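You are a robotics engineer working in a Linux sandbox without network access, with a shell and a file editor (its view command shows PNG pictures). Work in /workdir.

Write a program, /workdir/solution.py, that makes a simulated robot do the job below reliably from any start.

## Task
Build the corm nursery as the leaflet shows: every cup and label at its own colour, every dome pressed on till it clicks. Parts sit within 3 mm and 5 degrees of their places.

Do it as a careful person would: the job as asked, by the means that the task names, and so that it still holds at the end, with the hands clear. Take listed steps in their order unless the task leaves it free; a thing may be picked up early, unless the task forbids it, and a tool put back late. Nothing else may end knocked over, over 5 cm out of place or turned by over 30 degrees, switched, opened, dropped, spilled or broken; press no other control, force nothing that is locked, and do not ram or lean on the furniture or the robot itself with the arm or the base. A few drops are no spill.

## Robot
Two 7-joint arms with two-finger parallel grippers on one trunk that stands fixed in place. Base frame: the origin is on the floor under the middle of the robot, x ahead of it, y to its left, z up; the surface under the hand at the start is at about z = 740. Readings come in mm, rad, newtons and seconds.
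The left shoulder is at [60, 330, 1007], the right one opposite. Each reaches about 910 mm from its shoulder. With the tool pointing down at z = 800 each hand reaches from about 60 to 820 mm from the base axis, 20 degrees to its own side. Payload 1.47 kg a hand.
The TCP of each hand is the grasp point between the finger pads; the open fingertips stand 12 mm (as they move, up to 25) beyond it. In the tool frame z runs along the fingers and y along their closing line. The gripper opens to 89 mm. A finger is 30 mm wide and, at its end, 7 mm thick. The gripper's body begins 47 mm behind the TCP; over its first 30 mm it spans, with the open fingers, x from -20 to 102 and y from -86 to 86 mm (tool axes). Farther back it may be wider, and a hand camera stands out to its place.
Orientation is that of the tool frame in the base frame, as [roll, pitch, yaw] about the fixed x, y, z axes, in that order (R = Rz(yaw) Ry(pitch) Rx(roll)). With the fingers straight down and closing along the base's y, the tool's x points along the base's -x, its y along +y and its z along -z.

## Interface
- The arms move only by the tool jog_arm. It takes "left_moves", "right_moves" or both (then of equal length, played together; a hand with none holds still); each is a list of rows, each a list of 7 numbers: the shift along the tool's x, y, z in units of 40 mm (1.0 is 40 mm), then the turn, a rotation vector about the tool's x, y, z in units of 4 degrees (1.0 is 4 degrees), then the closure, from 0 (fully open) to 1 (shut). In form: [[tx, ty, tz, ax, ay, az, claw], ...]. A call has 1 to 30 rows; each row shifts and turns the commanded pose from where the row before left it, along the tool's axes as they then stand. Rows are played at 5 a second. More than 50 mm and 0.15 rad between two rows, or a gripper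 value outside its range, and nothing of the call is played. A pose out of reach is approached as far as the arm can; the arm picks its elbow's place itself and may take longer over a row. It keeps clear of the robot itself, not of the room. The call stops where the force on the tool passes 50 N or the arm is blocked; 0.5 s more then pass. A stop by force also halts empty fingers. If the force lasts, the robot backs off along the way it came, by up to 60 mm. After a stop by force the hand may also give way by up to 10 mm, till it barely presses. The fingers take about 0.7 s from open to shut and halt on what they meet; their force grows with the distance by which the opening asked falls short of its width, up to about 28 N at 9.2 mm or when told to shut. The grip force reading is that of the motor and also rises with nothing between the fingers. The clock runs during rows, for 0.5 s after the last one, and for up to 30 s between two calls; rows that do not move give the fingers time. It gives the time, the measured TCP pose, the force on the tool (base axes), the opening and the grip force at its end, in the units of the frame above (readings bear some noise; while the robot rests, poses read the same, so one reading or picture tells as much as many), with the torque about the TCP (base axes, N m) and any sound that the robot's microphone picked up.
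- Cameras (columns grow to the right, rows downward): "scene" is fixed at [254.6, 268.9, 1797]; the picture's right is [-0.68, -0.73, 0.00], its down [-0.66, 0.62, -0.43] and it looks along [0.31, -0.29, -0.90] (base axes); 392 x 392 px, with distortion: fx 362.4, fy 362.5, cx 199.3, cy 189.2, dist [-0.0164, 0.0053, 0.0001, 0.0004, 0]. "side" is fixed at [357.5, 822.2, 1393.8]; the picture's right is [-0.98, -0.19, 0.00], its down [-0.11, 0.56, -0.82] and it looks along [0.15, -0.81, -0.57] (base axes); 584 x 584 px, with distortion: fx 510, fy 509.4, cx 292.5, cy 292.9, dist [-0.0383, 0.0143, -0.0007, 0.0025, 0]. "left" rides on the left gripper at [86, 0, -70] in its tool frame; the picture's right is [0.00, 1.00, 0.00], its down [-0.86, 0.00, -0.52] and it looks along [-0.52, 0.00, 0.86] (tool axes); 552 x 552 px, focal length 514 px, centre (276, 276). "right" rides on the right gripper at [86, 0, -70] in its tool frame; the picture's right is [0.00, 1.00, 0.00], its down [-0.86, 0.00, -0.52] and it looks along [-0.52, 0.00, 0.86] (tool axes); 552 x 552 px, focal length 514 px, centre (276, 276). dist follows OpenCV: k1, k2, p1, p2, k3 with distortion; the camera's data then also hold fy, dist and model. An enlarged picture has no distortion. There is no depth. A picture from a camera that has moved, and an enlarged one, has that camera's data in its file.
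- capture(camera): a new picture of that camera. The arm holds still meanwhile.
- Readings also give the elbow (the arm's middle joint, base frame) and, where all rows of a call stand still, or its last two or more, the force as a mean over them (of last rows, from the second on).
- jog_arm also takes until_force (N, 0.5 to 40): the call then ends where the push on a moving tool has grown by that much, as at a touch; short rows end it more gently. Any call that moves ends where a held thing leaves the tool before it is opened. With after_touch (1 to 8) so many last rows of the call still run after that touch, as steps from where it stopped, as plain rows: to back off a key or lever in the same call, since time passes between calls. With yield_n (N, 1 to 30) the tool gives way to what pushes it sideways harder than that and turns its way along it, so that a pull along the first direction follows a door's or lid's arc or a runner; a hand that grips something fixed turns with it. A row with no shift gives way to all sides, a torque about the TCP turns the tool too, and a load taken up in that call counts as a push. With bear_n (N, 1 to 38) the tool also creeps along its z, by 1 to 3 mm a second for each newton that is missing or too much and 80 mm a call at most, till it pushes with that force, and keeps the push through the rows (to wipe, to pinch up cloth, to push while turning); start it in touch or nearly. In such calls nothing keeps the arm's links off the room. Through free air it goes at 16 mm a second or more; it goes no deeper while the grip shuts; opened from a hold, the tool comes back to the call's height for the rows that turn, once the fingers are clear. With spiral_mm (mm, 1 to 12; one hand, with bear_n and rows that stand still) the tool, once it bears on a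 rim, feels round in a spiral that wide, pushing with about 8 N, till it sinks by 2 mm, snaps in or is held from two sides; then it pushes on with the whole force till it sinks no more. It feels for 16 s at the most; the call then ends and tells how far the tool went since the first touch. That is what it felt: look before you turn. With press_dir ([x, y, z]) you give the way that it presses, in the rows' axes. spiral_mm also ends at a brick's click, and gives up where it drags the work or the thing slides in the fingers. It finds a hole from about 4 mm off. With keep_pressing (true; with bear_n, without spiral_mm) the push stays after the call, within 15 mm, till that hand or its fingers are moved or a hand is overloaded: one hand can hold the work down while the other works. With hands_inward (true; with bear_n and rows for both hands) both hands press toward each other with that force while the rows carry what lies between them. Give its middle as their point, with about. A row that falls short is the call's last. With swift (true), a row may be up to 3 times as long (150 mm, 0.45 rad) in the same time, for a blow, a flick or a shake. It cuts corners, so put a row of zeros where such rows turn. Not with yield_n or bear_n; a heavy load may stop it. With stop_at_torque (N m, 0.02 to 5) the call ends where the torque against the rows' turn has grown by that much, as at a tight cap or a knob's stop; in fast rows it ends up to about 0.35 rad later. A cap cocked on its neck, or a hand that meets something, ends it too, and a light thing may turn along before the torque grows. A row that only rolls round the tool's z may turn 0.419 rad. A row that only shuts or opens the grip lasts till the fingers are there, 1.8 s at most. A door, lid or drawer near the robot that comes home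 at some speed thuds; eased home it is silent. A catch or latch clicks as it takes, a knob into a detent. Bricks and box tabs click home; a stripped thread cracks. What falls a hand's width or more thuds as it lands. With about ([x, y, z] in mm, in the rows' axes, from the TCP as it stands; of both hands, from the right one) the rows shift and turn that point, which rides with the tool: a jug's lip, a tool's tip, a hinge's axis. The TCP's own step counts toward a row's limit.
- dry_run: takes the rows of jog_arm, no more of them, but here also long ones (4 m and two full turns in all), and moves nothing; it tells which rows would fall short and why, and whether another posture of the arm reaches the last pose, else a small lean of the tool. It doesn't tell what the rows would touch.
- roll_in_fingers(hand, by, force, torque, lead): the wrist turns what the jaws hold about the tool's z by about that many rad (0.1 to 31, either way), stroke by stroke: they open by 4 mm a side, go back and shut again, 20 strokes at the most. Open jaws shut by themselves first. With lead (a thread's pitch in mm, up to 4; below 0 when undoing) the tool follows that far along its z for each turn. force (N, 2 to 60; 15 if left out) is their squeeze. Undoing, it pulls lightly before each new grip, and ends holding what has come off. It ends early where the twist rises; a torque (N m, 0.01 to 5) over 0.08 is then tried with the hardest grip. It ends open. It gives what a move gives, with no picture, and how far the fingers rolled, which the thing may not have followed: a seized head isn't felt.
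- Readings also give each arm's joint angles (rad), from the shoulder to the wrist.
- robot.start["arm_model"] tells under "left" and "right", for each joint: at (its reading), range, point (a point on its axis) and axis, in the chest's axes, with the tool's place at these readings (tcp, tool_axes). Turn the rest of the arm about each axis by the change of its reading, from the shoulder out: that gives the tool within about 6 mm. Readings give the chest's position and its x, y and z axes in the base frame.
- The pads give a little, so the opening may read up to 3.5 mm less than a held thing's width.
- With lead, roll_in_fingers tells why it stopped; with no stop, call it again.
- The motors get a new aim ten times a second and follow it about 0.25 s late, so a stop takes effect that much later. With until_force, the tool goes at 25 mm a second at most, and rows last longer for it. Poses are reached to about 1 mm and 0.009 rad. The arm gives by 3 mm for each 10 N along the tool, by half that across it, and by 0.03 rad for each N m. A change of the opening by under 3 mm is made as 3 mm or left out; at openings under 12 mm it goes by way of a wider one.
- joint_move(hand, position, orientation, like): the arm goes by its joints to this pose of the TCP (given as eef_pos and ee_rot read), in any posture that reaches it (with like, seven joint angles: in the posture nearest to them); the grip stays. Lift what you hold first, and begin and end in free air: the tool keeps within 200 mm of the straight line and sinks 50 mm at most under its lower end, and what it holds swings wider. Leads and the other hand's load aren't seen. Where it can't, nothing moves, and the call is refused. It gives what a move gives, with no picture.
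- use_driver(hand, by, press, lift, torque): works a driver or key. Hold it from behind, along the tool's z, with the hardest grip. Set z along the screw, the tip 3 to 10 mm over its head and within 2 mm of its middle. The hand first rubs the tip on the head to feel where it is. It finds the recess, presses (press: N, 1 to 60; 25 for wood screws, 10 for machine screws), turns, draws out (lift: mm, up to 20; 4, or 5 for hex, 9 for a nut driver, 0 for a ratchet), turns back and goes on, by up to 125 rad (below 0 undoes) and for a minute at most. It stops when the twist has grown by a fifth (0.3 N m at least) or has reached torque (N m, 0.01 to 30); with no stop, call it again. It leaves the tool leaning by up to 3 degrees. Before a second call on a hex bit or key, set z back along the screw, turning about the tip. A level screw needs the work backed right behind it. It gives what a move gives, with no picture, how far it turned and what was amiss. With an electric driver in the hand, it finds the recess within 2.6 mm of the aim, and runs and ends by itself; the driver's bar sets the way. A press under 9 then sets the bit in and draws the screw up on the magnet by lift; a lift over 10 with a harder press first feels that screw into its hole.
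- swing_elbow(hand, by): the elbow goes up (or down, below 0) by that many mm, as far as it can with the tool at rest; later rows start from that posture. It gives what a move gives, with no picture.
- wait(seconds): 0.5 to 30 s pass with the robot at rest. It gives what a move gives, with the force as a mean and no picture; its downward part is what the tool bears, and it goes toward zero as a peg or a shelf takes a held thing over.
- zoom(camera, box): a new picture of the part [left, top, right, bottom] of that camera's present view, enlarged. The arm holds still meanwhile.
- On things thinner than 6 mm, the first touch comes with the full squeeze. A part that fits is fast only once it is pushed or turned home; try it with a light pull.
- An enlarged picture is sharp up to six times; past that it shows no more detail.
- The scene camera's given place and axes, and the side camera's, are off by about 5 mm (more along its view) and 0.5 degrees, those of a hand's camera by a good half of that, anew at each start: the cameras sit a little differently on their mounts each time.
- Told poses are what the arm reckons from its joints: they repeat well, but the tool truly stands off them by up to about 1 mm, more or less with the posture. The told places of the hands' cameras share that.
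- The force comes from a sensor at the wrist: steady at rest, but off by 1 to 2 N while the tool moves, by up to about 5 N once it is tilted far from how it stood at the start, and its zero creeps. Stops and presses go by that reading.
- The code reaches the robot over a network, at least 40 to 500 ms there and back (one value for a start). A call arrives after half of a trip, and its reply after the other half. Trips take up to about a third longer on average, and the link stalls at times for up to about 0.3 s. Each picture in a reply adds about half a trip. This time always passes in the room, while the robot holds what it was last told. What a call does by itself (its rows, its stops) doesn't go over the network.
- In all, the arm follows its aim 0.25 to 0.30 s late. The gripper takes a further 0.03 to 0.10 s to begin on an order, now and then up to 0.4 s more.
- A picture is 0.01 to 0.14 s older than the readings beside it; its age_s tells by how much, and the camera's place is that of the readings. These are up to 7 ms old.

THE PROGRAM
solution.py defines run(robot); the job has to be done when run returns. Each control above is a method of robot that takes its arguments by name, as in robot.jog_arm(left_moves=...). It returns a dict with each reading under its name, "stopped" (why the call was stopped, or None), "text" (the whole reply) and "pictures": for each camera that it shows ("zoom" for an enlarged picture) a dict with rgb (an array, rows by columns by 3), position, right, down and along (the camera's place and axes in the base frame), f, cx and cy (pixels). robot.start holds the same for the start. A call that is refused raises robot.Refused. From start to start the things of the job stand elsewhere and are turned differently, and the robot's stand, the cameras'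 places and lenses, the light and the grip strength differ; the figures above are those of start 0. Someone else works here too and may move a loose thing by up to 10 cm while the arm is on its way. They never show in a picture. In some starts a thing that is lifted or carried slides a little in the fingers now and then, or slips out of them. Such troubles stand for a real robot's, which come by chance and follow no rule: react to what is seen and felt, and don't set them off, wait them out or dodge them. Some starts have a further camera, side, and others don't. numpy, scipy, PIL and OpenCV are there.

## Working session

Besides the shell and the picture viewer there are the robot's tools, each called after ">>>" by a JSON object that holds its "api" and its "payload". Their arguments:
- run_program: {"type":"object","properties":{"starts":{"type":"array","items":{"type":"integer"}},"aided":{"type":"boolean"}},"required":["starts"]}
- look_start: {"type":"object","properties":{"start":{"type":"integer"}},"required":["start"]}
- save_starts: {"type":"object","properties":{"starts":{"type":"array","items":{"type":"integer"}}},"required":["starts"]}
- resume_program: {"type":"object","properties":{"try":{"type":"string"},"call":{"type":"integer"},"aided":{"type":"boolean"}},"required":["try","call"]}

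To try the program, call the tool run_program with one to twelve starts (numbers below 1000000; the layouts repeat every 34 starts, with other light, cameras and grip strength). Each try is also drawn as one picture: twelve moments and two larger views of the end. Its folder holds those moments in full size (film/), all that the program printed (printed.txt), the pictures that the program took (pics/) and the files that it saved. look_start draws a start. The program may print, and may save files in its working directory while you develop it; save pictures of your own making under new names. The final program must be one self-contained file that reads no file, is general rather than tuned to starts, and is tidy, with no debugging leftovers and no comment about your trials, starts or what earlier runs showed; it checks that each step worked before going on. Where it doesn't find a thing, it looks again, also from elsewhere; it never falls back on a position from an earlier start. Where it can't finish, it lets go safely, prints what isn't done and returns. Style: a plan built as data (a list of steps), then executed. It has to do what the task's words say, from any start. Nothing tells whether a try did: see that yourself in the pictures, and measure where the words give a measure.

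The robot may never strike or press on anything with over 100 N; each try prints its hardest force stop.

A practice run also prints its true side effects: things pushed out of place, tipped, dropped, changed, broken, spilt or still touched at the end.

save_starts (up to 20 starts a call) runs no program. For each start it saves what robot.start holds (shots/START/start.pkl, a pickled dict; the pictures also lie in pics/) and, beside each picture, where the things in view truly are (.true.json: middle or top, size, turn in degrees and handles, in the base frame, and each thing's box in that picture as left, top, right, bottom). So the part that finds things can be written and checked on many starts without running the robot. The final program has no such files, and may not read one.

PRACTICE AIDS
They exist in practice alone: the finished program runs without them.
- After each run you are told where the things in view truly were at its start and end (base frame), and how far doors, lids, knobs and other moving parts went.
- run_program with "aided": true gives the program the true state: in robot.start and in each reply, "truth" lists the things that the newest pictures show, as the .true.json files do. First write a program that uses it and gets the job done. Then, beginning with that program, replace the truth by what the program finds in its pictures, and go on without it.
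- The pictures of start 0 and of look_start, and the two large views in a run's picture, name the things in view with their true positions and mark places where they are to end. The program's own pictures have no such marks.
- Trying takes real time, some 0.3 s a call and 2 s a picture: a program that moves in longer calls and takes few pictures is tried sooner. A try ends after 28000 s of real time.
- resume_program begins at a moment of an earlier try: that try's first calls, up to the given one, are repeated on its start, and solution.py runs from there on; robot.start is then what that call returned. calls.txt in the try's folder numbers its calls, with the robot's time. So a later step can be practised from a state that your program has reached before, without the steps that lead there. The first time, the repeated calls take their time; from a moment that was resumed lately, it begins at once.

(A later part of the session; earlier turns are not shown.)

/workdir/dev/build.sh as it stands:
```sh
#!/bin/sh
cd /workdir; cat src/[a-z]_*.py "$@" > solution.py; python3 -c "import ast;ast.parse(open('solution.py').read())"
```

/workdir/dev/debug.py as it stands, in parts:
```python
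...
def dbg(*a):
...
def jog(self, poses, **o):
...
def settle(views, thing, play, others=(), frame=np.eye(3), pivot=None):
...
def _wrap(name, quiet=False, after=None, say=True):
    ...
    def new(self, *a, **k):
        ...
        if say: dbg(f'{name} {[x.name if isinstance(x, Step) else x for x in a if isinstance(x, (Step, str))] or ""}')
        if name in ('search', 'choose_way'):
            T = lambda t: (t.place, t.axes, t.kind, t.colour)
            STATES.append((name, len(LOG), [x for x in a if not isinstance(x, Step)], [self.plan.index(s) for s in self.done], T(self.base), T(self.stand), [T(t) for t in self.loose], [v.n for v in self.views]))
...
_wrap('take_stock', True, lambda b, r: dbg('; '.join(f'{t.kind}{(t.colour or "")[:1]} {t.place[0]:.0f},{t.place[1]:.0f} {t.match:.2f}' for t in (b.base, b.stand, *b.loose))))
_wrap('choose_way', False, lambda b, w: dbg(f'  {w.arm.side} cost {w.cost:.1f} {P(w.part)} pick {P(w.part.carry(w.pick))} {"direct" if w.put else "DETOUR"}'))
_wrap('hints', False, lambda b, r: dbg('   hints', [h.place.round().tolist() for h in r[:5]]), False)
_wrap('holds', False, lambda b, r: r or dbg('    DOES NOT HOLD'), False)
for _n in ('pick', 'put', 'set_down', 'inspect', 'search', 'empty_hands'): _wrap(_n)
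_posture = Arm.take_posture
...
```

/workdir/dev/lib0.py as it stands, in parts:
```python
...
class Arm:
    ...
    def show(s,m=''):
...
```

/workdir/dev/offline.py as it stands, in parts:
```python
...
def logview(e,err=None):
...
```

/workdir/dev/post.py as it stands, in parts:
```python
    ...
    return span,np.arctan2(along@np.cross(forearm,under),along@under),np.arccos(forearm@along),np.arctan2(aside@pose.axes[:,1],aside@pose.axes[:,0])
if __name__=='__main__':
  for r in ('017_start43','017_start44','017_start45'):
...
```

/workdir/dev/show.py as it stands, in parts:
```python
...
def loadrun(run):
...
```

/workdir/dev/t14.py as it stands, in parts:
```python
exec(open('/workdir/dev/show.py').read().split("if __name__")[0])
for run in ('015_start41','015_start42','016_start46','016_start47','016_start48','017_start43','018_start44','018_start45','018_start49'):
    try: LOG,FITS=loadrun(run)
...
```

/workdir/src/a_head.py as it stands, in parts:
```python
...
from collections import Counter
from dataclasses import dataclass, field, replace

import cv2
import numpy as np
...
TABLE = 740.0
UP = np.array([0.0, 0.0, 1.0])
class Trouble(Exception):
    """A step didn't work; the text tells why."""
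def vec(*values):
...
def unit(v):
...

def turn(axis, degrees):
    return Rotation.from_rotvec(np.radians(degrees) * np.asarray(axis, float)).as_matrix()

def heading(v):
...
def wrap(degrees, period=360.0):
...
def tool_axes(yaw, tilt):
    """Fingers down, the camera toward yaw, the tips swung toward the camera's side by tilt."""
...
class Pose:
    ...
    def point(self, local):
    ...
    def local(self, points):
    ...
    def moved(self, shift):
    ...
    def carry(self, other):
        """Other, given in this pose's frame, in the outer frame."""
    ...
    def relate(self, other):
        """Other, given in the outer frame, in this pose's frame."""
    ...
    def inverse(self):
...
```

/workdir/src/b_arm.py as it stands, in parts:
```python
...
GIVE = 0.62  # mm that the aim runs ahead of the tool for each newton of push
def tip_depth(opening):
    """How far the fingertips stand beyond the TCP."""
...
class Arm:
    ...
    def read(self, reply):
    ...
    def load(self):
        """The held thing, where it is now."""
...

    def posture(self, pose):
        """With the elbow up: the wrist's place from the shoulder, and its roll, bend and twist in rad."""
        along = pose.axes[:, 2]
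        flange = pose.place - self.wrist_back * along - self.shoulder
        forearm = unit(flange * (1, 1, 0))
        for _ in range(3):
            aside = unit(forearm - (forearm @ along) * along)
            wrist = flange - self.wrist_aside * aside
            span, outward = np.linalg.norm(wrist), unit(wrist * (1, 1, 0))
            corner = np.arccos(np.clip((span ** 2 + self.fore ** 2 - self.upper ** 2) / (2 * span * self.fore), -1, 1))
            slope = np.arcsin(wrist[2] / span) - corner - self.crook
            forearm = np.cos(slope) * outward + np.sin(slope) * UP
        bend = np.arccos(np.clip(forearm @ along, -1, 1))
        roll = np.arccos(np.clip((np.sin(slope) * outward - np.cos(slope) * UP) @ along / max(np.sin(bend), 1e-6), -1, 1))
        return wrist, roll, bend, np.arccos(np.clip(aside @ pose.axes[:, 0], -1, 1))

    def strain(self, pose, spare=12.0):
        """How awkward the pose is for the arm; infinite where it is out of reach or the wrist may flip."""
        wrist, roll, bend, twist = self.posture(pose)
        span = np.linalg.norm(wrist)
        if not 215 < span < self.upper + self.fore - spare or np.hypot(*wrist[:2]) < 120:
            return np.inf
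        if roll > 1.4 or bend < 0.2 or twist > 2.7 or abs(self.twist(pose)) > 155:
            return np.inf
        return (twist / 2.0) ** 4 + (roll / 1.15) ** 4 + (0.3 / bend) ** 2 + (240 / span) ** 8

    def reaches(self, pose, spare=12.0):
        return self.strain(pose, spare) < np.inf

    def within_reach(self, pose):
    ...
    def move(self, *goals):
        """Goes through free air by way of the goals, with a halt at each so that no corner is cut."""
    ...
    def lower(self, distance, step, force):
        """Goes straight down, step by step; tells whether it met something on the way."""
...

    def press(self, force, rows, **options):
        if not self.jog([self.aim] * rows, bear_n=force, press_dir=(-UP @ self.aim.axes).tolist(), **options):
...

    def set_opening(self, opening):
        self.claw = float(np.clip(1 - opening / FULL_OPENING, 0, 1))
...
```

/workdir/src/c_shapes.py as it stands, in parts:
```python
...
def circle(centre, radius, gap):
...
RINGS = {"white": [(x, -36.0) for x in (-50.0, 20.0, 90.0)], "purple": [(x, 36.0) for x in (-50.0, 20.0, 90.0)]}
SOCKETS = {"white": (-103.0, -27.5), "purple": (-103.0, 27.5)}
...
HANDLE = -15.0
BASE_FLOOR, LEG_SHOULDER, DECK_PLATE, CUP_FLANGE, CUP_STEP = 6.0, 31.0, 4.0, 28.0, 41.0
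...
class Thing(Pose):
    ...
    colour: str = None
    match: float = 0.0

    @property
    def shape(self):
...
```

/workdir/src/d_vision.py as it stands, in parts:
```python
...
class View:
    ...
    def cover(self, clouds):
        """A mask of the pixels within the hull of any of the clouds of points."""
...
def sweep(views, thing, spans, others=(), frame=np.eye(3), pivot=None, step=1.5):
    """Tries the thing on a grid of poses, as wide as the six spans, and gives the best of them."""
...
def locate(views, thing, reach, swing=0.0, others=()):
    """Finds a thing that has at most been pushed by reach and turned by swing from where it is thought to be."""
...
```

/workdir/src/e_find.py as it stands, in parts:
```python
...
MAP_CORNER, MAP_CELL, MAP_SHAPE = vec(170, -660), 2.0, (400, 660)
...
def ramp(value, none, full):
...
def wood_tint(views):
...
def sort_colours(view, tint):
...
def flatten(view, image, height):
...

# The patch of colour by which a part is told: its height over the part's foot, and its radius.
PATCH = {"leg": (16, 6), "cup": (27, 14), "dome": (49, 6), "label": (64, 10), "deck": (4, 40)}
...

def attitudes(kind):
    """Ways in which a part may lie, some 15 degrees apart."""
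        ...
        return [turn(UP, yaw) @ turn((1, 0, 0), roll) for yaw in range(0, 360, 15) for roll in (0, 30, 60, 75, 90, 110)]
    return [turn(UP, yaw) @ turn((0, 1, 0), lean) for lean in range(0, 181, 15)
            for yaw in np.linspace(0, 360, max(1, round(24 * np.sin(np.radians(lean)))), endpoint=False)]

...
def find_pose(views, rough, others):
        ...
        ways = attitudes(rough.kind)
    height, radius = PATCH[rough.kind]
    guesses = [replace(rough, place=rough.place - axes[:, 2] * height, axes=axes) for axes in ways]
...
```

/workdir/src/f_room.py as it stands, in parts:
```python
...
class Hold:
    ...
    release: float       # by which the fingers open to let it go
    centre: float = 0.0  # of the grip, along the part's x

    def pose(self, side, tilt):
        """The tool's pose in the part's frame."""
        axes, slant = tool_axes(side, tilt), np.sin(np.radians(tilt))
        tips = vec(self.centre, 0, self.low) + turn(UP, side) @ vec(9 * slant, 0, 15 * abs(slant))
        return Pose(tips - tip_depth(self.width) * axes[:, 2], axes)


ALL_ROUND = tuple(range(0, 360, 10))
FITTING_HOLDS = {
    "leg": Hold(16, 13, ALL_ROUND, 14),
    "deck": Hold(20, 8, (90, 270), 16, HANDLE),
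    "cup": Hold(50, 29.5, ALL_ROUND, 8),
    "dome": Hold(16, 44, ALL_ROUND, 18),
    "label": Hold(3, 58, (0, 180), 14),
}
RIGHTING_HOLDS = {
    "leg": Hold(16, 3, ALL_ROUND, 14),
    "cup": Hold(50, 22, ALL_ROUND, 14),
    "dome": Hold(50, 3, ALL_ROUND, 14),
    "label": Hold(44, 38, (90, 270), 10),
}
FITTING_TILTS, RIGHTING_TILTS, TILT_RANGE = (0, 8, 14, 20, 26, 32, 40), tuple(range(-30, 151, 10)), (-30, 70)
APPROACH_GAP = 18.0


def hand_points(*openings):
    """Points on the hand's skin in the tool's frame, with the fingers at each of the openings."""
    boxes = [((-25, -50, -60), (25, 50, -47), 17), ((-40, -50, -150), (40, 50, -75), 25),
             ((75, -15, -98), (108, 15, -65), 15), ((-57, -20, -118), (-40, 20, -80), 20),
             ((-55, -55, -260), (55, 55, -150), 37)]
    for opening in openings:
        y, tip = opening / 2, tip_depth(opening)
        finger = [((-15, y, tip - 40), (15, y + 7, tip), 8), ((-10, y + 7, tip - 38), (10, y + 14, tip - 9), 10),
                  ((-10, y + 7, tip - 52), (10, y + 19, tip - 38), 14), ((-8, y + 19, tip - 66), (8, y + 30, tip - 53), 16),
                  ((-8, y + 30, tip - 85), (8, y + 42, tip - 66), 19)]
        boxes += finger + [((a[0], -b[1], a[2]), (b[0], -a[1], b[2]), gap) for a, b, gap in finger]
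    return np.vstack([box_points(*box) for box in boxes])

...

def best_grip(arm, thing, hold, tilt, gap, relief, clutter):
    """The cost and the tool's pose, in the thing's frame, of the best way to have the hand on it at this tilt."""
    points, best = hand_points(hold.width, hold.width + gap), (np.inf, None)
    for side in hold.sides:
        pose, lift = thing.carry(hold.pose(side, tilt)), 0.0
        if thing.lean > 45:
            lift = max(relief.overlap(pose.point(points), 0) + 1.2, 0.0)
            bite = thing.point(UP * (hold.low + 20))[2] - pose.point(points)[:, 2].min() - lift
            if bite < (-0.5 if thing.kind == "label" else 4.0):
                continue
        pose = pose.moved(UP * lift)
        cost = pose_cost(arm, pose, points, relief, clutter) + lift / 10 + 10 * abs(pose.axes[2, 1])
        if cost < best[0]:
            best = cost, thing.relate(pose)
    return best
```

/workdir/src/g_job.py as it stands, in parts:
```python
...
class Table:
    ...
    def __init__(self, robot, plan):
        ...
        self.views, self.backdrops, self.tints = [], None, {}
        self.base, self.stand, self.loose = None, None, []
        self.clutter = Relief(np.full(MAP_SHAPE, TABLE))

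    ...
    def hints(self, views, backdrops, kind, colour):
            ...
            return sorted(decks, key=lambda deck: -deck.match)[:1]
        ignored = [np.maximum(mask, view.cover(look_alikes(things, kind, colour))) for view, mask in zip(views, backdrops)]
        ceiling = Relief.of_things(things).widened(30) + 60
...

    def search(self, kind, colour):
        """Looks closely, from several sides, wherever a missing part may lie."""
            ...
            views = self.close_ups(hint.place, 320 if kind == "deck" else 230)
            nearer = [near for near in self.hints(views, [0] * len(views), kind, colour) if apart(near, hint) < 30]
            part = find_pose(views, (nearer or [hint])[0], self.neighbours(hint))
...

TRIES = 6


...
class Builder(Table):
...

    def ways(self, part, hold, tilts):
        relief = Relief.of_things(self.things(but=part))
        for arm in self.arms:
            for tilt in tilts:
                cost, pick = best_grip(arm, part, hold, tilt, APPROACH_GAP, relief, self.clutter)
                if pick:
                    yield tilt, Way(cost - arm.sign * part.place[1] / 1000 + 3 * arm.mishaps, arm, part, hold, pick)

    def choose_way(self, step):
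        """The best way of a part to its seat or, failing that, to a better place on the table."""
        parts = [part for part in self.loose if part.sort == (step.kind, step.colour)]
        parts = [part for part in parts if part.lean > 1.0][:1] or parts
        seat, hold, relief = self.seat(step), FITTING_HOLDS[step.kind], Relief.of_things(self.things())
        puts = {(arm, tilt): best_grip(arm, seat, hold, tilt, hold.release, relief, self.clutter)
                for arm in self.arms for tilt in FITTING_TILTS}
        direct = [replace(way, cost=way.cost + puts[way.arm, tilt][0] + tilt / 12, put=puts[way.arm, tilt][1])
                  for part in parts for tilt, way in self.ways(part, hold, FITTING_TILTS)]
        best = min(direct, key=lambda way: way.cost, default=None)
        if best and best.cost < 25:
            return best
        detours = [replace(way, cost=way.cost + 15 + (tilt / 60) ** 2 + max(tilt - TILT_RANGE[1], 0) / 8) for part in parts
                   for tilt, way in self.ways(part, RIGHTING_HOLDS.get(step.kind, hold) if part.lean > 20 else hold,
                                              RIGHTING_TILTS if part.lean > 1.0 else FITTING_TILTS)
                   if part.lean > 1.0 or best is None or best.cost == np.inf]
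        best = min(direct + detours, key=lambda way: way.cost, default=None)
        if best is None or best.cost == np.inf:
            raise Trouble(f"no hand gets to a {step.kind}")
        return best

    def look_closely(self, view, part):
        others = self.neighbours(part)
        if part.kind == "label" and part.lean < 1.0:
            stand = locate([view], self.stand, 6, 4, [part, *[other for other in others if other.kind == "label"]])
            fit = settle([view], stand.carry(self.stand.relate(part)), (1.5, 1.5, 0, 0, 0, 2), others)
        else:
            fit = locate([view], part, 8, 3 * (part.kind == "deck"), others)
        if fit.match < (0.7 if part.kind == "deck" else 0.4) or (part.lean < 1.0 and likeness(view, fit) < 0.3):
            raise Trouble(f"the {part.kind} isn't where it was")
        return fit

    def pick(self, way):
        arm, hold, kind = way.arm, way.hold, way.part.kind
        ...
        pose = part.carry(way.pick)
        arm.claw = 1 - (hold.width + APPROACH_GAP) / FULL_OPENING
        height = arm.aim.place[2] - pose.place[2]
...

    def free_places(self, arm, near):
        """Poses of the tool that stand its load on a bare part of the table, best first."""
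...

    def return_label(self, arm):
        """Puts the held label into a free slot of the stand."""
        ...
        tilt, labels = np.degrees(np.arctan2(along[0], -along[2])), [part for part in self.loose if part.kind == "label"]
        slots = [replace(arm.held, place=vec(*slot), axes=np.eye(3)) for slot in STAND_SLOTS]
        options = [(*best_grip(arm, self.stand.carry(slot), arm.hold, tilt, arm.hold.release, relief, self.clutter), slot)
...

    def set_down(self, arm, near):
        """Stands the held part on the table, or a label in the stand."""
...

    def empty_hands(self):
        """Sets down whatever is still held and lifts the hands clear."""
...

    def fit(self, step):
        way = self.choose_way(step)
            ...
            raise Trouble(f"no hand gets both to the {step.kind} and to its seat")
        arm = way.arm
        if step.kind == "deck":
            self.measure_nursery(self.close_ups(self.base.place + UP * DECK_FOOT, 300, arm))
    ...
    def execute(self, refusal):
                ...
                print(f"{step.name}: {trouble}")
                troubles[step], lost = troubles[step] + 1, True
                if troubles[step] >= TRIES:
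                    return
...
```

```bash
cd /workdir; python3 - <<'EOF'
def sub(path, old, new):
    s=open(path).read(); assert s.count(old)==1, (path, s.count(old), old[:60]); open(path,'w').write(s.replace(old,new))
def between(path, a, b, new):
    s=open(path).read(); i=s.index(a); j=s.index(b,i) if b else len(s); open(path,'w').write(s[:i]+new+s[j:])
E='src/e_find.py'
between(E,'# The patch of colour by which','def attitudes','''# The patch of colour by which a part is told: its height over the part's foot, its radius, and how low it can lie.
PATCH = {"leg": (17, 7, 7), "cup": (26, 20, 22), "dome": (49, 7, 8), "label": (60, 16, 2), "deck": (4, 40, 4)}


def look_alikes(things, kind, colour):
    """Clouds of points round whatever else shows the colour of this part's patch."""
    for thing in things:
        if kind == "dome":
            yield from [np.vstack([band(thing, 11, 11, height) for height in (41, 57)])] * (thing.kind == "dome")
        elif thing.kind == "deck" and colour:
            yield from (thing.point(circle(vec(x, y, DECK_PLATE), 30, 4.0)[0]) for x, y in RINGS[colour])
            yield corners(thing, 3.0)[2 + list(SOCKETS).index(colour)]
        elif thing.kind not in ("base", "deck") and (colour != "purple" or thing.colour == colour):
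            yield from corners(thing, 3.0)


def patch_evidence(view, things, kind, colour):
    """For each pixel, how much it has the colour of the part's patch, and whether it can tell at all."""
    if kind == "dome":
        shown = view.lime
    elif colour == "purple":
        shown = view.shades[..., 2]
    elif colour == "white":
        on_deck = view.cover(corners(thing, 3.0)[0] for thing in things if thing.kind == "deck")
        shown = view.shades[..., 3] * ramp(view.bright - 0.45 * on_deck, -0.15, 0.15)
    else:
        shown = view.shades[..., 3] * ramp(view.bright, -0.1, -0.35)
    told = 1 - view.cover(look_alikes(things, kind, colour))
    return np.dstack([shown * told, told])


def find_patches(views, evidence, kind, ceiling):
    """Marks and places in space, under the ceiling's heights, where the views agree on the part's colour."""
    _, radius, lowest = PATCH[kind]
    best, heights = np.zeros(MAP_SHAPE, np.float32), np.zeros(MAP_SHAPE)
    for height in TABLE + np.arange(lowest, 140, 3):
        flats = [flatten(view, layer, height) for view, layer in zip(views, evidence)]
        total = sum(flat * seen[..., None] for flat, seen in flats)
        shown, told = np.moveaxis(cv2.GaussianBlur(total, (0, 0), 0.6 * radius / MAP_CELL), -1, 0)
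        score = (shown / (told + 0.6) - 3e-4 * (height - TABLE)) * (height < ceiling)
        heights[score > best], best = height, np.maximum(best, score)
    cells = [(at, tuple(np.round((at - MAP_CORNER) / MAP_CELL).astype(int))) for at in summits(best, 0.12, 24)]
    return [(float(best[cell]), vec(*at, heights[cell])) for at, cell in cells]


''')
between(E,'    height, radius = PATCH[rough.kind]',None,'''    guesses = [replace(rough, place=rough.place - axes[:, 2] * PATCH[rough.kind][0], axes=axes) for axes in ways]
    reach = min(PATCH[rough.kind][1] + 2, 13)
    tried = [sweep(views, guess.moved(UP * max(TABLE - guess.lowest, 0)), (reach, reach, reach, 0, 0, 0), others, step=4.0)
             for guess in guesses]
    fits = [refit(views, guess, others, 4) for guess in sorted(tried, key=lambda guess: -guess.match)[:10]]
    best = max((fit for fit in fits if fit.lowest > TABLE - 4), key=lambda fit: fit.match, default=replace(rough, match=0.0))
    return replace(best, axes=turn(UP, best.yaw)) if best.lean < 4 else best
''')
G='src/g_job.py'
between(G,'        ignored = [np.maximum','    def search','''        evidence = [patch_evidence(view, things, kind, colour) * (1 - mask)[..., None] for view, mask in zip(views, backdrops)]
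        ceiling = Relief.of_things(things).widened(30) + 60
        hints = [Thing(place, kind=kind, colour=colour, match=mark) for mark, place in find_patches(views, evidence, kind, ceiling)]
        return sorted(hints, key=lambda hint: -hint.match * (1 + (apart(hint, self.last_mishap) < 160)))

''')
sub(G,'self.hints(views, [0] * len(views), kind, colour) if apart(near, hint) < 30]','self.hints(views, [1 - view.free for view in views], kind, colour)\n                      if apart(near, hint) < 40]')
sub(G,'''        self.base, self.stand, self.loose = None, None, []
''','''        self.base, self.stand, self.loose, self.last_mishap = None, None, [], Pose(np.zeros(3))
''')
EOF
cat > dev/replay.py <<'EOF'
exec(open('/workdir/dev/show.py').read().split("if __name__")[0])
class R: start=pickle.load(open('/workdir/shots/0/start.pkl','rb'))
def restore(run,name,k=0):
    LOG,FITS=loadrun(run); d=glob.glob(f'/workdir/runs/{run}*')[-1]
    st=[s for s in pickle.load(open(d+'/states.pkl','rb')) if s[0]==name]
    if k is None: return [(s[1],s[2]) for s in st]
    _,n,args,done,base,stand,loose,vn=st[k][:8]
    b=Builder(R,build_plan()); b.done=[b.plan[i] for i in done]
    T=lambda t:Thing(*t)
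    b.base,b.stand,b.loose=T(base),T(stand),[T(t) for t in loose]
    b.tints={a:wood_tint([logview(LOG[i]) for i in vn if LOG[i]['side']==a.side]) for a in b.arms}
    def V(i):
        v=logview(LOG[i]); sort_colours(v,b.tints[b.arms[LOG[i]['side']=='right']]); v.n=i; return v
    b.views=[V(i) for i in vn]; b.V=V; b.n=n; b.args=args; b.LOG=LOG
    b.backdrops=[find_backdrop(V(i),b.things()) for i in range(8)]
    b.clutter=Relief.of_clutter(find_clutter(b.views,b.things()))
    return b
def P(p): return f'({p.place[0]:.1f} {p.place[1]:.1f} {p.place[2]:.1f} yaw {p.yaw:.1f} lean {p.lean if isinstance(p,Thing) else 180-p.lean:.1f})'
EOF
cat > dev/t15.py <<'EOF'
exec(open('/workdir/dev/replay.py').read())
for run,cl in (('017_start44',(37,41)),('018_start45',(31,35)),('018_start49',(48,52))):
    b=restore(run,'search'); t0=time.time()
    H=b.hints(b.views,b.backdrops,*b.args); print(run,b.args,[(h.place.round().tolist(),round(h.match,2)) for h in H[:5]],round(time.time()-t0))
    views=[b.V(i) for i in range(*cl)]
    N=[h for h in b.hints(views,[1-v.free for v in views],*b.args) if apart(h,H[0])<40]; print('  ',[(h.place.round().tolist(),round(h.match,2)) for h in N[:3]])
    t0=time.time(); f=find_pose(views,(N or H)[0],b.neighbours(H[0])); print('  ',P(f),f.match,round(time.time()-t0))
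EOF
python3 dev/t15.py
```

```text
017_start44 ['leg', None] [([514.0, -150.0, 747.0], 0.78), ([842.0, -554.0, 750.0], 0.41), ([676.0, -532.0, 756.0], 0.22), ([826.0, -170.0, 747.0], 0.22), ([744.0, 54.0, 750.0], 0.22)] 2
   [([514.0, -148.0, 747.0], 0.75)]
   (507.5 -160.7 747.6 yaw 56.0 lean 89.5) 0.7912621359223301 10
018_start45 ['leg', None] [([344.0, -50.0, 762.0], 0.64), ([534.0, -556.0, 753.0], 0.4), ([760.0, -594.0, 756.0], 0.3), ([490.0, -506.0, 747.0], 0.26), ([776.0, -122.0, 747.0], 0.21)] 2
   [([346.0, -50.0, 765.0], 0.76)]
   (346.2 -49.2 777.2 yaw 63.2 lean 179.3) 0.8523809523809524 4
018_start49 ['cup', 'white'] [([510.0, 90.0, 765.0], 0.79), ([522.0, -150.0, 762.0], 0.23)] 2
   [([510.0, 90.0, 762.0], 0.77)]
   (493.7 74.7 755.8 yaw 43.5 lean 73.2) 0.7288817377312953 18
```

```bash
cd /workdir; cat > dev/ed.py <<'EOF'
def sub(path, old, new):
    s=open(path).read(); assert s.count(old)==1, (path, s.count(old), old[:60]); open(path,'w').write(s.replace(old,new))
def between(path, a, b, new):
    s=open(path).read(); i=s.index(a); j=s.index(b,i) if b else len(s); open(path,'w').write(s[:i]+new+s[j:])
A,B,C,D,E,F,G=[f'/workdir/src/{n}.py' for n in 'a_head b_arm c_shapes d_vision e_find f_room g_job'.split()]
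EOF
python3 - <<'EOF'
exec(open('dev/ed.py').read())
between(B,'    def posture(','    def reaches(','''    def posture(self, pose):
        """With the elbow up: the wrist's place from the shoulder, and its roll, bend and twist in rad."""
        along = pose.axes[:, 2]
        flange = pose.place - self.wrist_back * along - self.shoulder
        forearm = outward = unit(flange * (1, 1, 0))
        for _ in range(3):
            level = vec(-outward[1], outward[0], 0)
            hinge = unit(cross(forearm, along) + 1e-6 * level)
            hinge *= np.sign(hinge @ level)
            aside = cross(along, hinge)
            wrist = flange - self.wrist_aside * aside
            span, outward = np.linalg.norm(wrist), unit(wrist * (1, 1, 0))
            corner = np.arccos(np.clip((span ** 2 + self.fore ** 2 - self.upper ** 2) / (2 * span * self.fore), -1, 1))
            slope = np.arcsin(wrist[2] / span) - corner - self.crook
            forearm = np.cos(slope) * outward + np.sin(slope) * UP
        roll, twist = np.arccos(np.clip([hinge @ level, aside @ pose.axes[:, 0]], -1, 1))
        return wrist, roll, np.arctan2(forearm @ aside, forearm @ along), twist

    def strain(self, pose, spare=12.0):
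        """How awkward the pose is for the arm; infinite where it is out of reach or the wrist may flip."""
        wrist, roll, bend, twist = self.posture(pose)
        span = np.linalg.norm(wrist)
        if not (215 if bend > 0.2 else 290) < span < self.upper + self.fore - spare or np.hypot(*wrist[:2]) < 120:
            return np.inf
        if roll > (1.4 if bend > 0.2 else 0.4) or twist > 2.7 or abs(self.twist(pose)) > 155:
            return np.inf
        return (twist / 2.0) ** 4 + (roll / 1.15) ** 4 + (0.3 / max(bend, 0.17)) ** 2 + (240 / span) ** 8

''')
sub(A,'def turn(axis','''def cross(a, b):
    return vec(a[1] * b[2] - a[2] * b[1], a[2] * b[0] - a[0] * b[2], a[0] * b[1] - a[1] * b[0])


def turn(axis''')
between(B,'    def press(','    def set_opening','''    def press(self, force, rows, shift=np.zeros(3)):
        """Bears down with the force for so many rows, over which the hand goes sideways by the shift."""
        poses = [self.aim.moved(shift * (n + 1) / rows) for n in range(rows)]
        if not self.jog(poses, bear_n=force, press_dir=(-UP @ self.aim.axes).tolist()):
            height = self.tool.place[2] - GIVE * max(self.force[2], 0)
            self.aim = replace(self.aim, place=vec(*self.aim.place[:2], height))

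''')
sub(C,'''    match: float = 0.0
''','''    match: float = 0.0
    stray: bool = False
''')
sub(E,'''for lean in range(0, 181, 15)
''','''for lean in range(0, 121 if kind == "leg" else 181, 15)
''')
sub(E,'''    best = max((fit for fit in fits if fit.lowest > TABLE - 4), key=lambda fit: fit.match, default=replace(rough, match=0.0))
    return replace(best, axes=turn(UP, best.yaw)) if best.lean < 4 else best
''','''    best = max((fit for fit in fits if fit.lowest > TABLE - 4), key=lambda fit: fit.match, default=replace(rough, match=0.0))
    return replace(best, axes=turn(UP, best.yaw) if best.lean < 3 else best.axes, stray=True)
''')
between(F,'    centre: float = 0.0','def hand_points','''    centre: float = 0.0  # of the grip, along the part's x
    gap: float = 18.0    # by which the fingers are open as they come down
    aside: float = 0.0   # by which the pads are off the part's middle

    def pose(self, side, tilt):
        """The tool's pose in the part's frame."""
        axes, slant = tool_axes(side, tilt), np.sin(np.radians(tilt))
        tips = vec(self.centre, 0, self.low) + turn(UP, side) @ vec(9 * slant + self.aside, 0, 15 * abs(slant))
        return Pose(tips - tip_depth(self.width) * axes[:, 2], axes)


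ALL_ROUND = tuple(range(0, 360, 10))
FITTING_HOLDS = {
    "leg": Hold(16, 13, ALL_ROUND, 14),
    "deck": Hold(20, 8, (90, 270), 16, HANDLE),
    "cup": Hold(50, 29.5, ALL_ROUND, 8),
    "dome": Hold(16, 44, ALL_ROUND, 18),
    "label": Hold(3, 58, (0, 180), 14),
}
RIGHTING_HOLDS = {
    "leg": [Hold(16, low, ALL_ROUND, 14) for low in (3, 11)],
    "cup": [Hold(50, low, ALL_ROUND, 14) for low in (20, 28)],
    "dome": [Hold(50, 3, ALL_ROUND, 14)],
    "label": [Hold(44, 52, (90, 270), 10)],
}
FITTING_TILTS, RIGHTING_TILTS, STEEPEST_TILT = (0, 8, 14, 20, 26, 32, 40), tuple(range(-30, 151, 10)), 70
TIPPING_LEAN = {"leg": 10, "deck": 10, "cup": 20, "dome": 25}


def shifting_holds(part):
    """Holds, each with its tilts and its extra cost, for a part that is only to be moved or stood up."""
    if part.lean > 45 and part.kind in RIGHTING_HOLDS:
        return [(replace(hold, gap=gap), RIGHTING_TILTS, cost)
                for hold in RIGHTING_HOLDS[part.kind] for gap, cost in ((18, 0), (8, 3))]
    return [(replace(FITTING_HOLDS[part.kind], gap=gap, aside=aside), (-20, -10, *FITTING_TILTS), cost)
            for gap, aside, cost in ((18, 0, 0), (8, 0, 3), (8, -9, 5), (8, 9, 5))]


''')
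between(F,'def best_grip',None,'''def best_grip(arm, thing, hold, tilt, gap, relief, clutter):
    """The cost and the tool's pose, in the thing's frame, of the best way to have the hand on it at this tilt."""
    points, best = hand_points(hold.width, hold.width + gap), (np.inf, None)
    for side in hold.sides:
        pose, lift = thing.carry(hold.pose(side, tilt)), 0.0
        if thing.lean > 45:
            lift = max(relief.overlap(pose.point(points), 0) + 1.2, 0.0)
            bite = thing.point(UP * (hold.low + 12))[2] - pose.point(points)[:, 2].min() - lift
            if bite < (-0.5 if thing.kind == "label" else 4.0) or abs(pose.axes[2, 1]) > 0.5:
                continue
        pose = pose.moved(UP * lift)
        cost = pose_cost(arm, pose, points, relief, clutter) + lift / 10 + 10 * abs(pose.axes[2, 1])
        if cost < best[0]:
            best = cost, thing.relate(pose)
    return best
''')
between(G,'    def ways(self','    def pick(self','''    def ways(self, part, hold, tilts):
        relief = Relief.of_things(self.things(but=part))
        for arm in self.arms:
            for tilt in tilts:
                cost, pick = best_grip(arm, part, hold, tilt, hold.gap, relief, self.clutter)
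                if pick:
                    yield tilt, Way(cost - arm.sign * part.place[1] / 1000 + 3 * arm.mishaps, arm, part, hold, pick)

    def candidates(self, step):
        """The loose parts that suit the step; one that has strayed comes before the others."""
        parts = [part for part in self.loose if part.sort == (step.kind, step.colour)]
        return [part for part in parts if part.stray][:1] or parts

    def choose_way(self, step):
        """The best way of a part to its seat or, failing that, to a better place on the table."""
        parts, seat, hold = self.candidates(step), self.seat(step), FITTING_HOLDS[step.kind]
        relief = Relief.of_things(self.things(but=parts[0] if len(parts) == 1 else None))
        puts = {(arm, tilt): best_grip(arm, seat, hold, tilt, hold.release, relief, self.clutter)
                for arm in self.arms for tilt in FITTING_TILTS}
        ways = [replace(way, cost=way.cost + puts[way.arm, tilt][0] + tilt / 12, put=puts[way.arm, tilt][1])
                for part in parts if part.lean < 45 for tilt, way in self.ways(part, hold, FITTING_TILTS)]
        if min((way.cost for way in ways), default=np.inf) > DETOUR_COST:
            ways += [replace(way, cost=way.cost + DETOUR_COST + extra + (tilt / 60) ** 2 + max(tilt - STEEPEST_TILT, 0) / 2)
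                     for part in parts for other, tilts, extra in shifting_holds(part)
                     for tilt, way in self.ways(part, other, tilts)]
        return min((way for way in ways if way.cost < np.inf), key=lambda way: way.cost, default=None)

    def look_closely(self, view, part):
        others = self.neighbours(part)
        if part.kind == "label" and not part.stray:
            stand = locate([view], self.stand, 6, 4, [part, *[other for other in others if other.kind == "label"]])
            fit = settle([view], stand.carry(self.stand.relate(part)), (1.5, 1.5, 0, 0, 0, 2), others)
        else:
            fit = locate([view], part, 8, 3 * (part.kind == "deck" or part.lean > 45), others)
        if fit.match < (0.7 if part.kind == "deck" else 0.4) or not (part.stray or likeness(view, fit) > 0.3):
            raise Trouble(f"the {part.kind} isn't where it was")
        return fit

''')
sub(G,'TRIES = 6\n','TRIES, DETOURS, DETOUR_COST = 8, 2, 45.0\n')
sub(G,'hold.width + APPROACH_GAP','hold.width + hold.gap')
between(G,'    def free_places','    def return_label','''    def resting_attitudes(self, arm):
        """Attitudes of the tool, each with its cost, in which its load can be left on the table."""
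        along = arm.held.axes[:, 2]
        upright, most = wrap(np.degrees(np.arctan2(along[0], -along[2])) - 60) + 60, TIPPING_LEAN[arm.held.kind]
        options = [(tool_axes(0, upright - np.sign(upright) * lean), 6 * lean / most) for lean in (0, most / 2, most)
                   if lean == 0 or abs(upright) > 30]
        return options + [(arm.origin.axes @ arm.held.axes.T, 20)] * bool(arm.origin.lean > 45)

    def free_places(self, arm, near):
        """Poses of the tool that leave its load on a bare part of the table, best first."""
        relief, found = Relief.of_things(self.things()), []
        points = hand_points(arm.hold.width, arm.hold.width + arm.hold.release)
        spots = [vec(x, y, TABLE) for x in range(320, 801, 20) for y in range(-480, 481, 20)]
        spots = sorted([vec(*near.place[:2], TABLE), *spots], key=lambda spot: np.linalg.norm(spot - near.place))
        for (axes, extra), spin in product(self.resting_attitudes(arm), range(0, 360, 20)):
            pose = Pose(np.zeros(3), turn(UP, spin + arm.tool.yaw - heading(axes[:, 0])) @ axes)
            load, margin = pose.carry(arm.held), 8 if arm.held.kind == "deck" else 26
            pose, cloud = pose.moved(-vec(*load.place[:2], load.lowest)), load.skin - vec(*load.place[:2], load.lowest - 1)
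            bare = (spot for spot in spots if max(ground.overlap(cloud + spot, margin) for ground in (relief, self.clutter)) < 0)
            for spot in islice((spot for spot in bare if arm.reaches(pose.moved(spot))), 12):
                cost = pose_cost(arm, pose.moved(spot), points, relief, self.clutter) + np.linalg.norm(spot - near.place) / 80
                if load.lean > 45:
                    cost += min(3 * arm.strain(Pose(spot + UP * 30, tool_axes(heading(-load.axes[:, 2]), 45))), 40)
                found.append((cost + extra + abs(wrap(spin)) / 120, pose.moved(spot)))
        return [pose for cost, pose in sorted(found, key=lambda pair: pair[0]) if cost < np.inf]

''')
sub(A,'from dataclasses import dataclass, field, replace\n','from dataclasses import dataclass, field, replace\nfrom itertools import islice, product\n')
between(G,'    def set_down','    def empty_hands','''    def stand_on_table(self, arm, near):
        """Leaves the held part on a bare place, upright if the arm can turn it so."""
        places = self.free_places(arm, near)
        while places:
            meant = places[0].carry(arm.held)
            self.measure_load(self.hover(arm, places[0], 25), arm)
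            pose = meant.moved(UP * (arm.load.place[2] - meant.place[2])).carry(arm.held.inverse())
            if arm.reaches(pose):
                arm.move(pose)
            if arm.lower(arm.load.lowest - TABLE + 8, 3.0, 3.0) and arm.load.lowest < TABLE + 8:
                part = self.let_go(arm)
                upright = replace(part, place=vec(*part.place[:2], TABLE), axes=turn(UP, part.yaw), stray=False)
                return upright if part.lean < 45 else part
            self.back_off(arm)
            places = [other for other in places if apart(other, places[0]) > 70]
        raise Trouble(f"there is no room to set the {arm.held.kind} down")

    def set_down(self, arm, near):
        """Stands the held part on the table, or a label in the stand."""
        part = self.return_label(arm) if arm.held.kind == "label" else self.stand_on_table(arm, near)
        self.loose.append(part)
        self.back_off(arm)
        if part.stray:
            raise Trouble(f"the {part.kind} had to be laid down another way round")

    def drag(self, part):
        """Rolls a lying part into the open under the tips of the shut fingers."""
        relief, skin, options = Relief.of_things(self.things(but=part)), part.skin, []
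        top = skin[skin[:, 2] > skin[:, 2].max() - 1.5].mean(0)
        for yaw in heading(part.axes[:, 2]) + np.arange(0, 360, 30):
            way = turn(UP, yaw)[:, 0]
            crowding = sum(max(ground.overlap(skin + length * way, margin), 0) for ground in (relief, self.clutter)
                           for length in (15, 25, 35) for margin in (0, 6, 12))
            for arm, side, tilt in product(self.arms, (yaw, yaw + 180), (0, 15, 30)):
                axes = tool_axes(side, tilt)
                pose = Pose(top - 12 * way - tip_depth(0) * axes[:, 2] + UP * 15 * np.sin(np.radians(tilt)), axes)
                cost = sum(pose_cost(arm, end, hand_points(0), relief, self.clutter)
                           for end in (pose.moved(UP * 2), pose.moved(UP * 2 + DRAG_LENGTH * way)))
                options.append((cost + crowding + tilt + 60 * abs(way @ part.axes[:, 2]), arm, pose, way))
        cost, arm, pose, way = min(options, key=lambda option: option[0])
        if cost < np.inf:
            self.use(arm)
            arm.claw = 1.0
            self.travel(arm, pose.moved(UP * 20))
            if arm.lower(28, 2.0, 2.5):
                arm.press(4, 20, DRAG_LENGTH * way)
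            self.back_off(arm)

''')
sub(G,'TRIES, DETOURS, DETOUR_COST = 8, 2, 45.0\n','TRIES, DETOURS, DETOUR_COST, DRAG_LENGTH = 8, 2, 45.0, 48.0\n')
sub(G,'slots = [replace(arm.held, place=vec(*slot), axes=np.eye(3)) for','slots = [replace(arm.held, place=vec(*slot), axes=np.eye(3), stray=False) for')
between(G,'    def fit(self, step)','        arm = way.arm\n','''    def open_way(self, step):
        """A way of a part straight to its seat; if there is none, the part is first stood up or moved."""
        for _ in range(DETOURS + 1):
            way, part = self.choose_way(step), self.candidates(step)[0]
            if way is None:
                if part.lean > 45:
                    self.drag(part)
                break
            if way.put:
                return way
            self.pick(way)
            self.set_down(way.arm, way.part if way.part.stray else self.seat(step))
        raise Trouble(f"no hand gets both to a {step.kind} and to its seat")

    def fit(self, step):
        way = self.open_way(step)
''')
sub(G,'''                troubles[step], lost = troubles[step] + 1, True
''','''                self.last_mishap = max(self.arms, key=lambda arm: apart(arm.tool, arm.rest)).tool
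                troubles[step], lost = troubles[step] + 1, True
''')
sub('dev/debug.py','''lambda b, w: dbg(f'  {w.arm.side} cost {w.cost:.1f} {P(w.part)} pick {P(w.part.carry(w.pick))} {"direct" if w.put else "DETOUR"}'))''',
 '''lambda b, w: dbg(f'  {w.arm.side} cost {w.cost:.1f} {P(w.part)} pick {P(w.part.carry(w.pick))} {"direct" if w.put else f"DETOUR rel {180-w.pick.lean:.0f} low {w.hold.low} gap {w.hold.gap} aside {w.hold.aside}"}' if w else '  NO WAY'))''')
sub('dev/debug.py',"'search', 'empty_hands'): _wrap(_n)","'search', 'empty_hands', 'drag'): _wrap(_n)")
sub('dev/debug.py',"T = lambda t: (t.place, t.axes, t.kind, t.colour)","T = lambda t: (t.place, t.axes, t.kind, t.colour, t.match, t.stray)")
sub('dev/debug.py',"[h.place.round().tolist() for h in r[:5]]","[(*h.place.round().astype(int).tolist(), round(h.match, 2)) for h in r[:3]]")
EOF
cat > dev/t16.py <<'EOF'
exec(open('/workdir/dev/replay.py').read())
def show(b,step):
    t0=time.time(); w=b.choose_way(step)
    if not w: print('  none',round(time.time()-t0)); return
    print(f'  {w.arm.side} cost {w.cost:.1f} {P(w.part)} pick {P(w.part.carry(w.pick))}',"direct" if w.put else f"DETOUR rel {180-w.pick.lean:.0f} {w.hold.low} {w.hold.gap} {w.hold.aside}",round(time.time()-t0))
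    if not w.put:
        a=w.arm; a.tool=a.aim=w.part.carry(w.pick); a.held=a.tool.relate(w.part); a.hold=w.hold; a.origin=w.part; b.loose.remove(w.part); t0=time.time()
        pl=b.free_places(a,w.part); print('   put',len(pl),pl and (P(pl[0]),P(pl[0].carry(a.held))),round(time.time()-t0)); b.loose.append(w.part)
if __name__=='__main__':
  for run,cl in (('017_start44',(37,41)),('018_start45',(31,35)),('018_start49',(48,52))):
    b=restore(run,'search'); H=b.hints(b.views,b.backdrops,*b.args); views=[b.V(i) for i in range(*cl)]
    N=[h for h in b.hints(views,[1-v.free for v in views],*b.args) if apart(h,H[0])<40]
    f=find_pose(views,(N or H)[0],b.neighbours(H[0])); print(run,P(f),f.match)
    b.loose.append(f); b.clutter=Relief.of_clutter(find_clutter(b.views,b.things()))
    step=next(s for s in b.plan if s not in b.done); show(b,step)
    if run=='017_start44':
        for yaw in range(0,360,45):
            for at in ((330,-230),(700,-180)):
                b.loose[-1]=replace(f,place=vec(*at,748),axes=turn(UP,yaw)@turn((0,1,0),90)); show(b,step)
  b=restore('018_start44','choose_way',3); show(b,next(s for s in b.plan if s not in b.done))
EOF
python3 dev/t16.py
```

```text
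017_start44 (507.5 -160.7 747.6 yaw 56.0 lean 89.5) 0.7912621359223301
  right cost 53.8 (507.5 -160.7 747.6 yaw 56.0 lean 89.5) pick (529.2 -141.1 778.0 yaw 72.0 lean 41.1) DETOUR rel 60 3 18 0.0 1
   put 365 ('(517.3 -149.2 768.6 yaw -68.0 lean 60.0)', '(520.0 -180.0 740.0 yaw -98.0 lean 0.0)') 2
  right cost 46.5 (330.0 -230.0 748.0 yaw 0.0 lean 90.0) pick (368.6 -230.0 770.0 yaw 0.0 lean 40.0) DETOUR rel 50 11 18 0.0 1
   put 625 ('(369.0 -161.0 778.6 yaw -60.0 lean 50.0)', '(380.0 -180.0 740.0 yaw -60.0 lean 0.0)') 2
  right cost 62.0 (700.0 -180.0 748.0 yaw 0.0 lean 90.0) pick (722.1 -185.4 774.9 yaw 3.5 lean 22.3) DETOUR rel 80 3 8 0.0 1
   put 186 ('(646.1 -418.6 767.9 yaw 63.5 lean 70.0)', '(660.0 -400.0 741.4 yaw 43.2 lean 10.0)') 2
  right cost 46.9 (330.0 -230.0 748.0 yaw 45.0 lean 90.0) pick (355.8 -204.2 770.3 yaw 45.0 lean 30.0) DETOUR rel 60 11 18 0.0 1
   put 544 ('(465.8 -261.6 776.5 yaw 105.0 lean 60.0)', '(460.0 -240.0 740.0 yaw 105.0 lean 0.0)') 2
  right cost 73.3 (700.0 -180.0 748.0 yaw 45.0 lean 90.0) pick (713.3 -174.3 776.0 yaw 41.5 lean 22.3) DETOUR rel 100 3 8 0.0 1
   put 197 ('(666.5 -167.1 776.0 yaw 81.5 lean 22.3)', '(660.0 -180.0 748.0 yaw 97.7 lean 90.0)') 3
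  right cost 47.9 (330.0 -230.0 748.0 yaw 90.0 lean 90.0) pick (330.0 -196.4 769.8 yaw 90.0 lean 20.0) DETOUR rel 70 11 18 0.0 1
   put 461 ('(500.0 -341.8 773.6 yaw 90.0 lean 70.0)', '(500.0 -320.0 740.0 yaw 90.0 lean 0.0)') 2
  right cost 49.9 (700.0 -180.0 748.0 yaw 90.0 lean 90.0) pick (697.9 -141.4 773.3 yaw 81.7 lean 41.0) DETOUR rel 50 11 18 0.0 1
   put 470 ('(667.4 -124.3 778.6 yaw 101.7 lean 50.0)', '(660.0 -100.0 740.0 yaw 111.7 lean 0.0)') 2
  right cost 51.7 (330.0 -230.0 748.0 yaw 135.0 lean 90.0) pick (313.7 -210.0 773.0 yaw 138.6 lean 22.3) DETOUR rel 70 3 18 0.0 1
   put 366 ('(481.7 -262.8 768.4 yaw 98.6 lean 65.0)', '(480.0 -240.0 740.7 yaw 88.6 lean 5.0)') 2
  right cost 49.5 (700.0 -180.0 748.0 yaw 135.0 lean 90.0) pick (676.2 -156.2 769.8 yaw 135.0 lean 20.0) DETOUR rel 70 11 18 0.0 1
   put 267 ('(642.1 27.5 773.6 yaw 35.0 lean 70.0)', '(660.0 40.0 740.0 yaw 35.0 lean 0.0)') 2
  left cost 60.9 (330.0 -230.0 748.0 yaw 180.0 lean 90.0) pick (307.9 -230.0 768.4 yaw 180.0 lean 10.0) DETOUR rel 80 3 18 0.0 1
   put 207 ('(380.8 -252.4 768.4 yaw 20.0 lean 10.0)', '(360.0 -260.0 748.0 yaw 19.0 lean 90.0)') 2
  left cost 50.9 (700.0 -180.0 748.0 yaw 180.0 lean 90.0) pick (661.4 -180.0 770.0 yaw 180.0 lean 40.0) DETOUR rel 50 11 18 0.0 1
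   put 586 ('(663.8 -138.3 778.6 yaw -100.0 lean 50.0)', '(660.0 -160.0 740.0 yaw -100.0 lean 0.0)') 2
  left cost 49.3 (330.0 -230.0 748.0 yaw -135.0 lean 90.0) pick (311.9 -248.1 769.8 yaw -135.0 lean 20.0) DETOUR rel 70 3 18 0.0 1
   put 429 ('(357.7 -231.8 768.1 yaw -155.0 lean 65.0)', '(340.0 -240.0 740.7 yaw -155.0 lean 5.0)') 2
  right cost 52.7 (700.0 -180.0 748.0 yaw -135.0 lean 90.0) pick (681.9 -198.1 769.8 yaw -135.0 lean 20.0) DETOUR rel 70 3 18 0.0 1
   put 215 ('(655.6 -103.6 770.4 yaw -75.0 lean 60.0)', '(660.0 -120.0 741.4 yaw -75.0 lean 10.0)') 2
  right cost 48.9 (330.0 -230.0 748.0 yaw -90.0 lean 90.0) pick (330.0 -268.6 770.0 yaw -90.0 lean 40.0) DETOUR rel 50 11 18 0.0 1
   put 664 ('(372.5 -159.3 778.6 yaw -70.0 lean 50.0)', '(380.0 -180.0 740.0 yaw -70.0 lean 0.0)') 2
  right cost 51.8 (700.0 -180.0 748.0 yaw -90.0 lean 90.0) pick (700.0 -212.1 802.2 yaw -90.0 lean 60.0) DETOUR rel 30 3 18 0.0 1
   put 163 ('(625.1 -138.5 772.1 yaw -50.0 lean 30.0)', '(660.0 -180.0 740.0 yaw -50.0 lean 0.0)') 1
  right cost 46.7 (330.0 -230.0 748.0 yaw -45.0 lean 90.0) pick (357.3 -257.3 770.0 yaw -45.0 lean 40.0) DETOUR rel 50 11 18 0.0 1
   put 645 ('(370.7 -160.1 778.6 yaw -65.0 lean 50.0)', '(380.0 -180.0 740.0 yaw -65.0 lean 0.0)') 2
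  right cost 49.8 (700.0 -180.0 748.0 yaw -45.0 lean 90.0) pick (716.3 -200.0 773.0 yaw -41.4 lean 22.3) DETOUR rel 70 3 18 0.0 1
   put 228 ('(641.1 27.2 768.4 yaw 38.6 lean 65.0)', '(660.0 40.0 740.7 yaw 28.6 lean 5.0)') 1
018_start45 (345.1 -49.4 745.8 yaw 10.7 lean 0.0) 0.6885245901639344
  left cost 4.6 (345.1 -49.4 745.8 yaw 10.7 lean 0.0) pick (342.9 -49.5 785.6 yaw 0.7 lean 8.0) direct 0
018_start49 (493.7 74.7 755.8 yaw 43.5 lean 73.2) 0.7288817377312953
  left cost 53.5 (493.7 74.7 755.8 yaw 43.5 lean 73.2) pick (528.8 108.0 831.5 yaw 74.9 lean 73.2) DETOUR rel 0 28 18 0.0 1
   put 286 ('(361.7 -5.1 808.3 yaw 14.9 lean 0.0)', '(420.0 0.0 740.0 yaw 4.9 lean 0.0)') 1
  left cost 53.4 (457.9 -236.0 740.0 yaw 0.0 lean 0.0) pick (454.8 -227.6 778.0 yaw -70.0 lean 0.0) DETOUR rel 0 13 8 -9 1
   put 213 ('(454.2 -193.1 778.0 yaw -50.0 lean 0.0)', '(460.0 -200.0 740.0 yaw 20.0 lean 0.0)') 0
```

```bash
cd /workdir; python3 - <<'EOF'
exec(open('dev/ed.py').read())
between(F,'def best_grip',None,'''def bite(pose, thing, hold):
    """How far within the pads' rim the fingers take a lying part's axis."""
    x, _, z = pose.local(thing.point(np.outer(np.linspace(*GRIP_STRETCH[thing.kind], 9), UP))).T
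    return np.minimum(15 - np.abs(x), tip_depth(hold.width) - z).max() + 4.0 * (thing.kind == "label")


def best_grip(arm, thing, hold, tilt, gap, relief, clutter):
    """The cost and the tool's pose, in the thing's frame, of the best way to have the hand on it at this tilt."""
    points, best = hand_points(hold.width, hold.width + gap), (np.inf, None)
    for side in hold.sides:
        pose, cost = thing.carry(hold.pose(side, tilt)), 0.0
        if abs(pose.axes[2, 1]) > 0.6:
            continue
        if thing.lean > 45 and thing.kind in GRIP_STRETCH:
            pose = pose.moved(UP * max(relief.overlap(pose.point(points), 0) + 1.2, 0.0))
            depth = bite(pose, thing, hold)
            cost = max(8 - depth, 0) if depth > 3 else np.inf
        cost += pose_cost(arm, pose, points, relief, clutter) + 10 * abs(pose.axes[2, 1])
        if cost < best[0]:
            best = cost, thing.relate(pose)
    return best
''')
sub(F,'FITTING_TILTS, RIGHTING','GRIP_STRETCH = {"leg": (6, 25), "cup": (31, 37), "dome": (6, 21), "label": (56, 72)}\nFITTING_TILTS, RIGHTING')
EOF
python3 dev/t16.py | tail -8; sed -i 's/^DROP_CHANCE = .*/DROP_CHANCE = {"leg": 0.25, "deck": 0.0, "cup": 0.25, "dome": 0.25, "label": 0.4}/' dev/drops.py; dev/build.sh dev/debug.py dev/drops.py
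```

```text
  right cost 64.4 (700.0 -180.0 748.0 yaw -45.0 lean 90.0) pick (716.4 -200.3 769.4 yaw -45.0 lean 10.0) DETOUR rel 90 11 18 0.0 1
   put 206 ('(668.5 -184.7 769.4 yaw -65.0 lean 10.0)', '(660.0 -160.0 748.0 yaw -64.5 lean 90.0)') 2
018_start45 (345.1 -49.4 745.8 yaw 10.7 lean 0.0) 0.6885245901639344
  left cost 4.6 (345.1 -49.4 745.8 yaw 10.7 lean 0.0) pick (342.9 -49.5 785.6 yaw 0.7 lean 8.0) direct 0
018_start49 (493.7 74.7 755.8 yaw 43.5 lean 73.2) 0.7288817377312953
  none 1
  left cost 53.4 (457.9 -236.0 740.0 yaw 0.0 lean 0.0) pick (454.8 -227.6 778.0 yaw -70.0 lean 0.0) DETOUR rel 0 13 8 -9 1
   put 213 ('(454.2 -193.1 778.0 yaw -50.0 lean 0.0)', '(460.0 -200.0 740.0 yaw 20.0 lean 0.0)') 0
```

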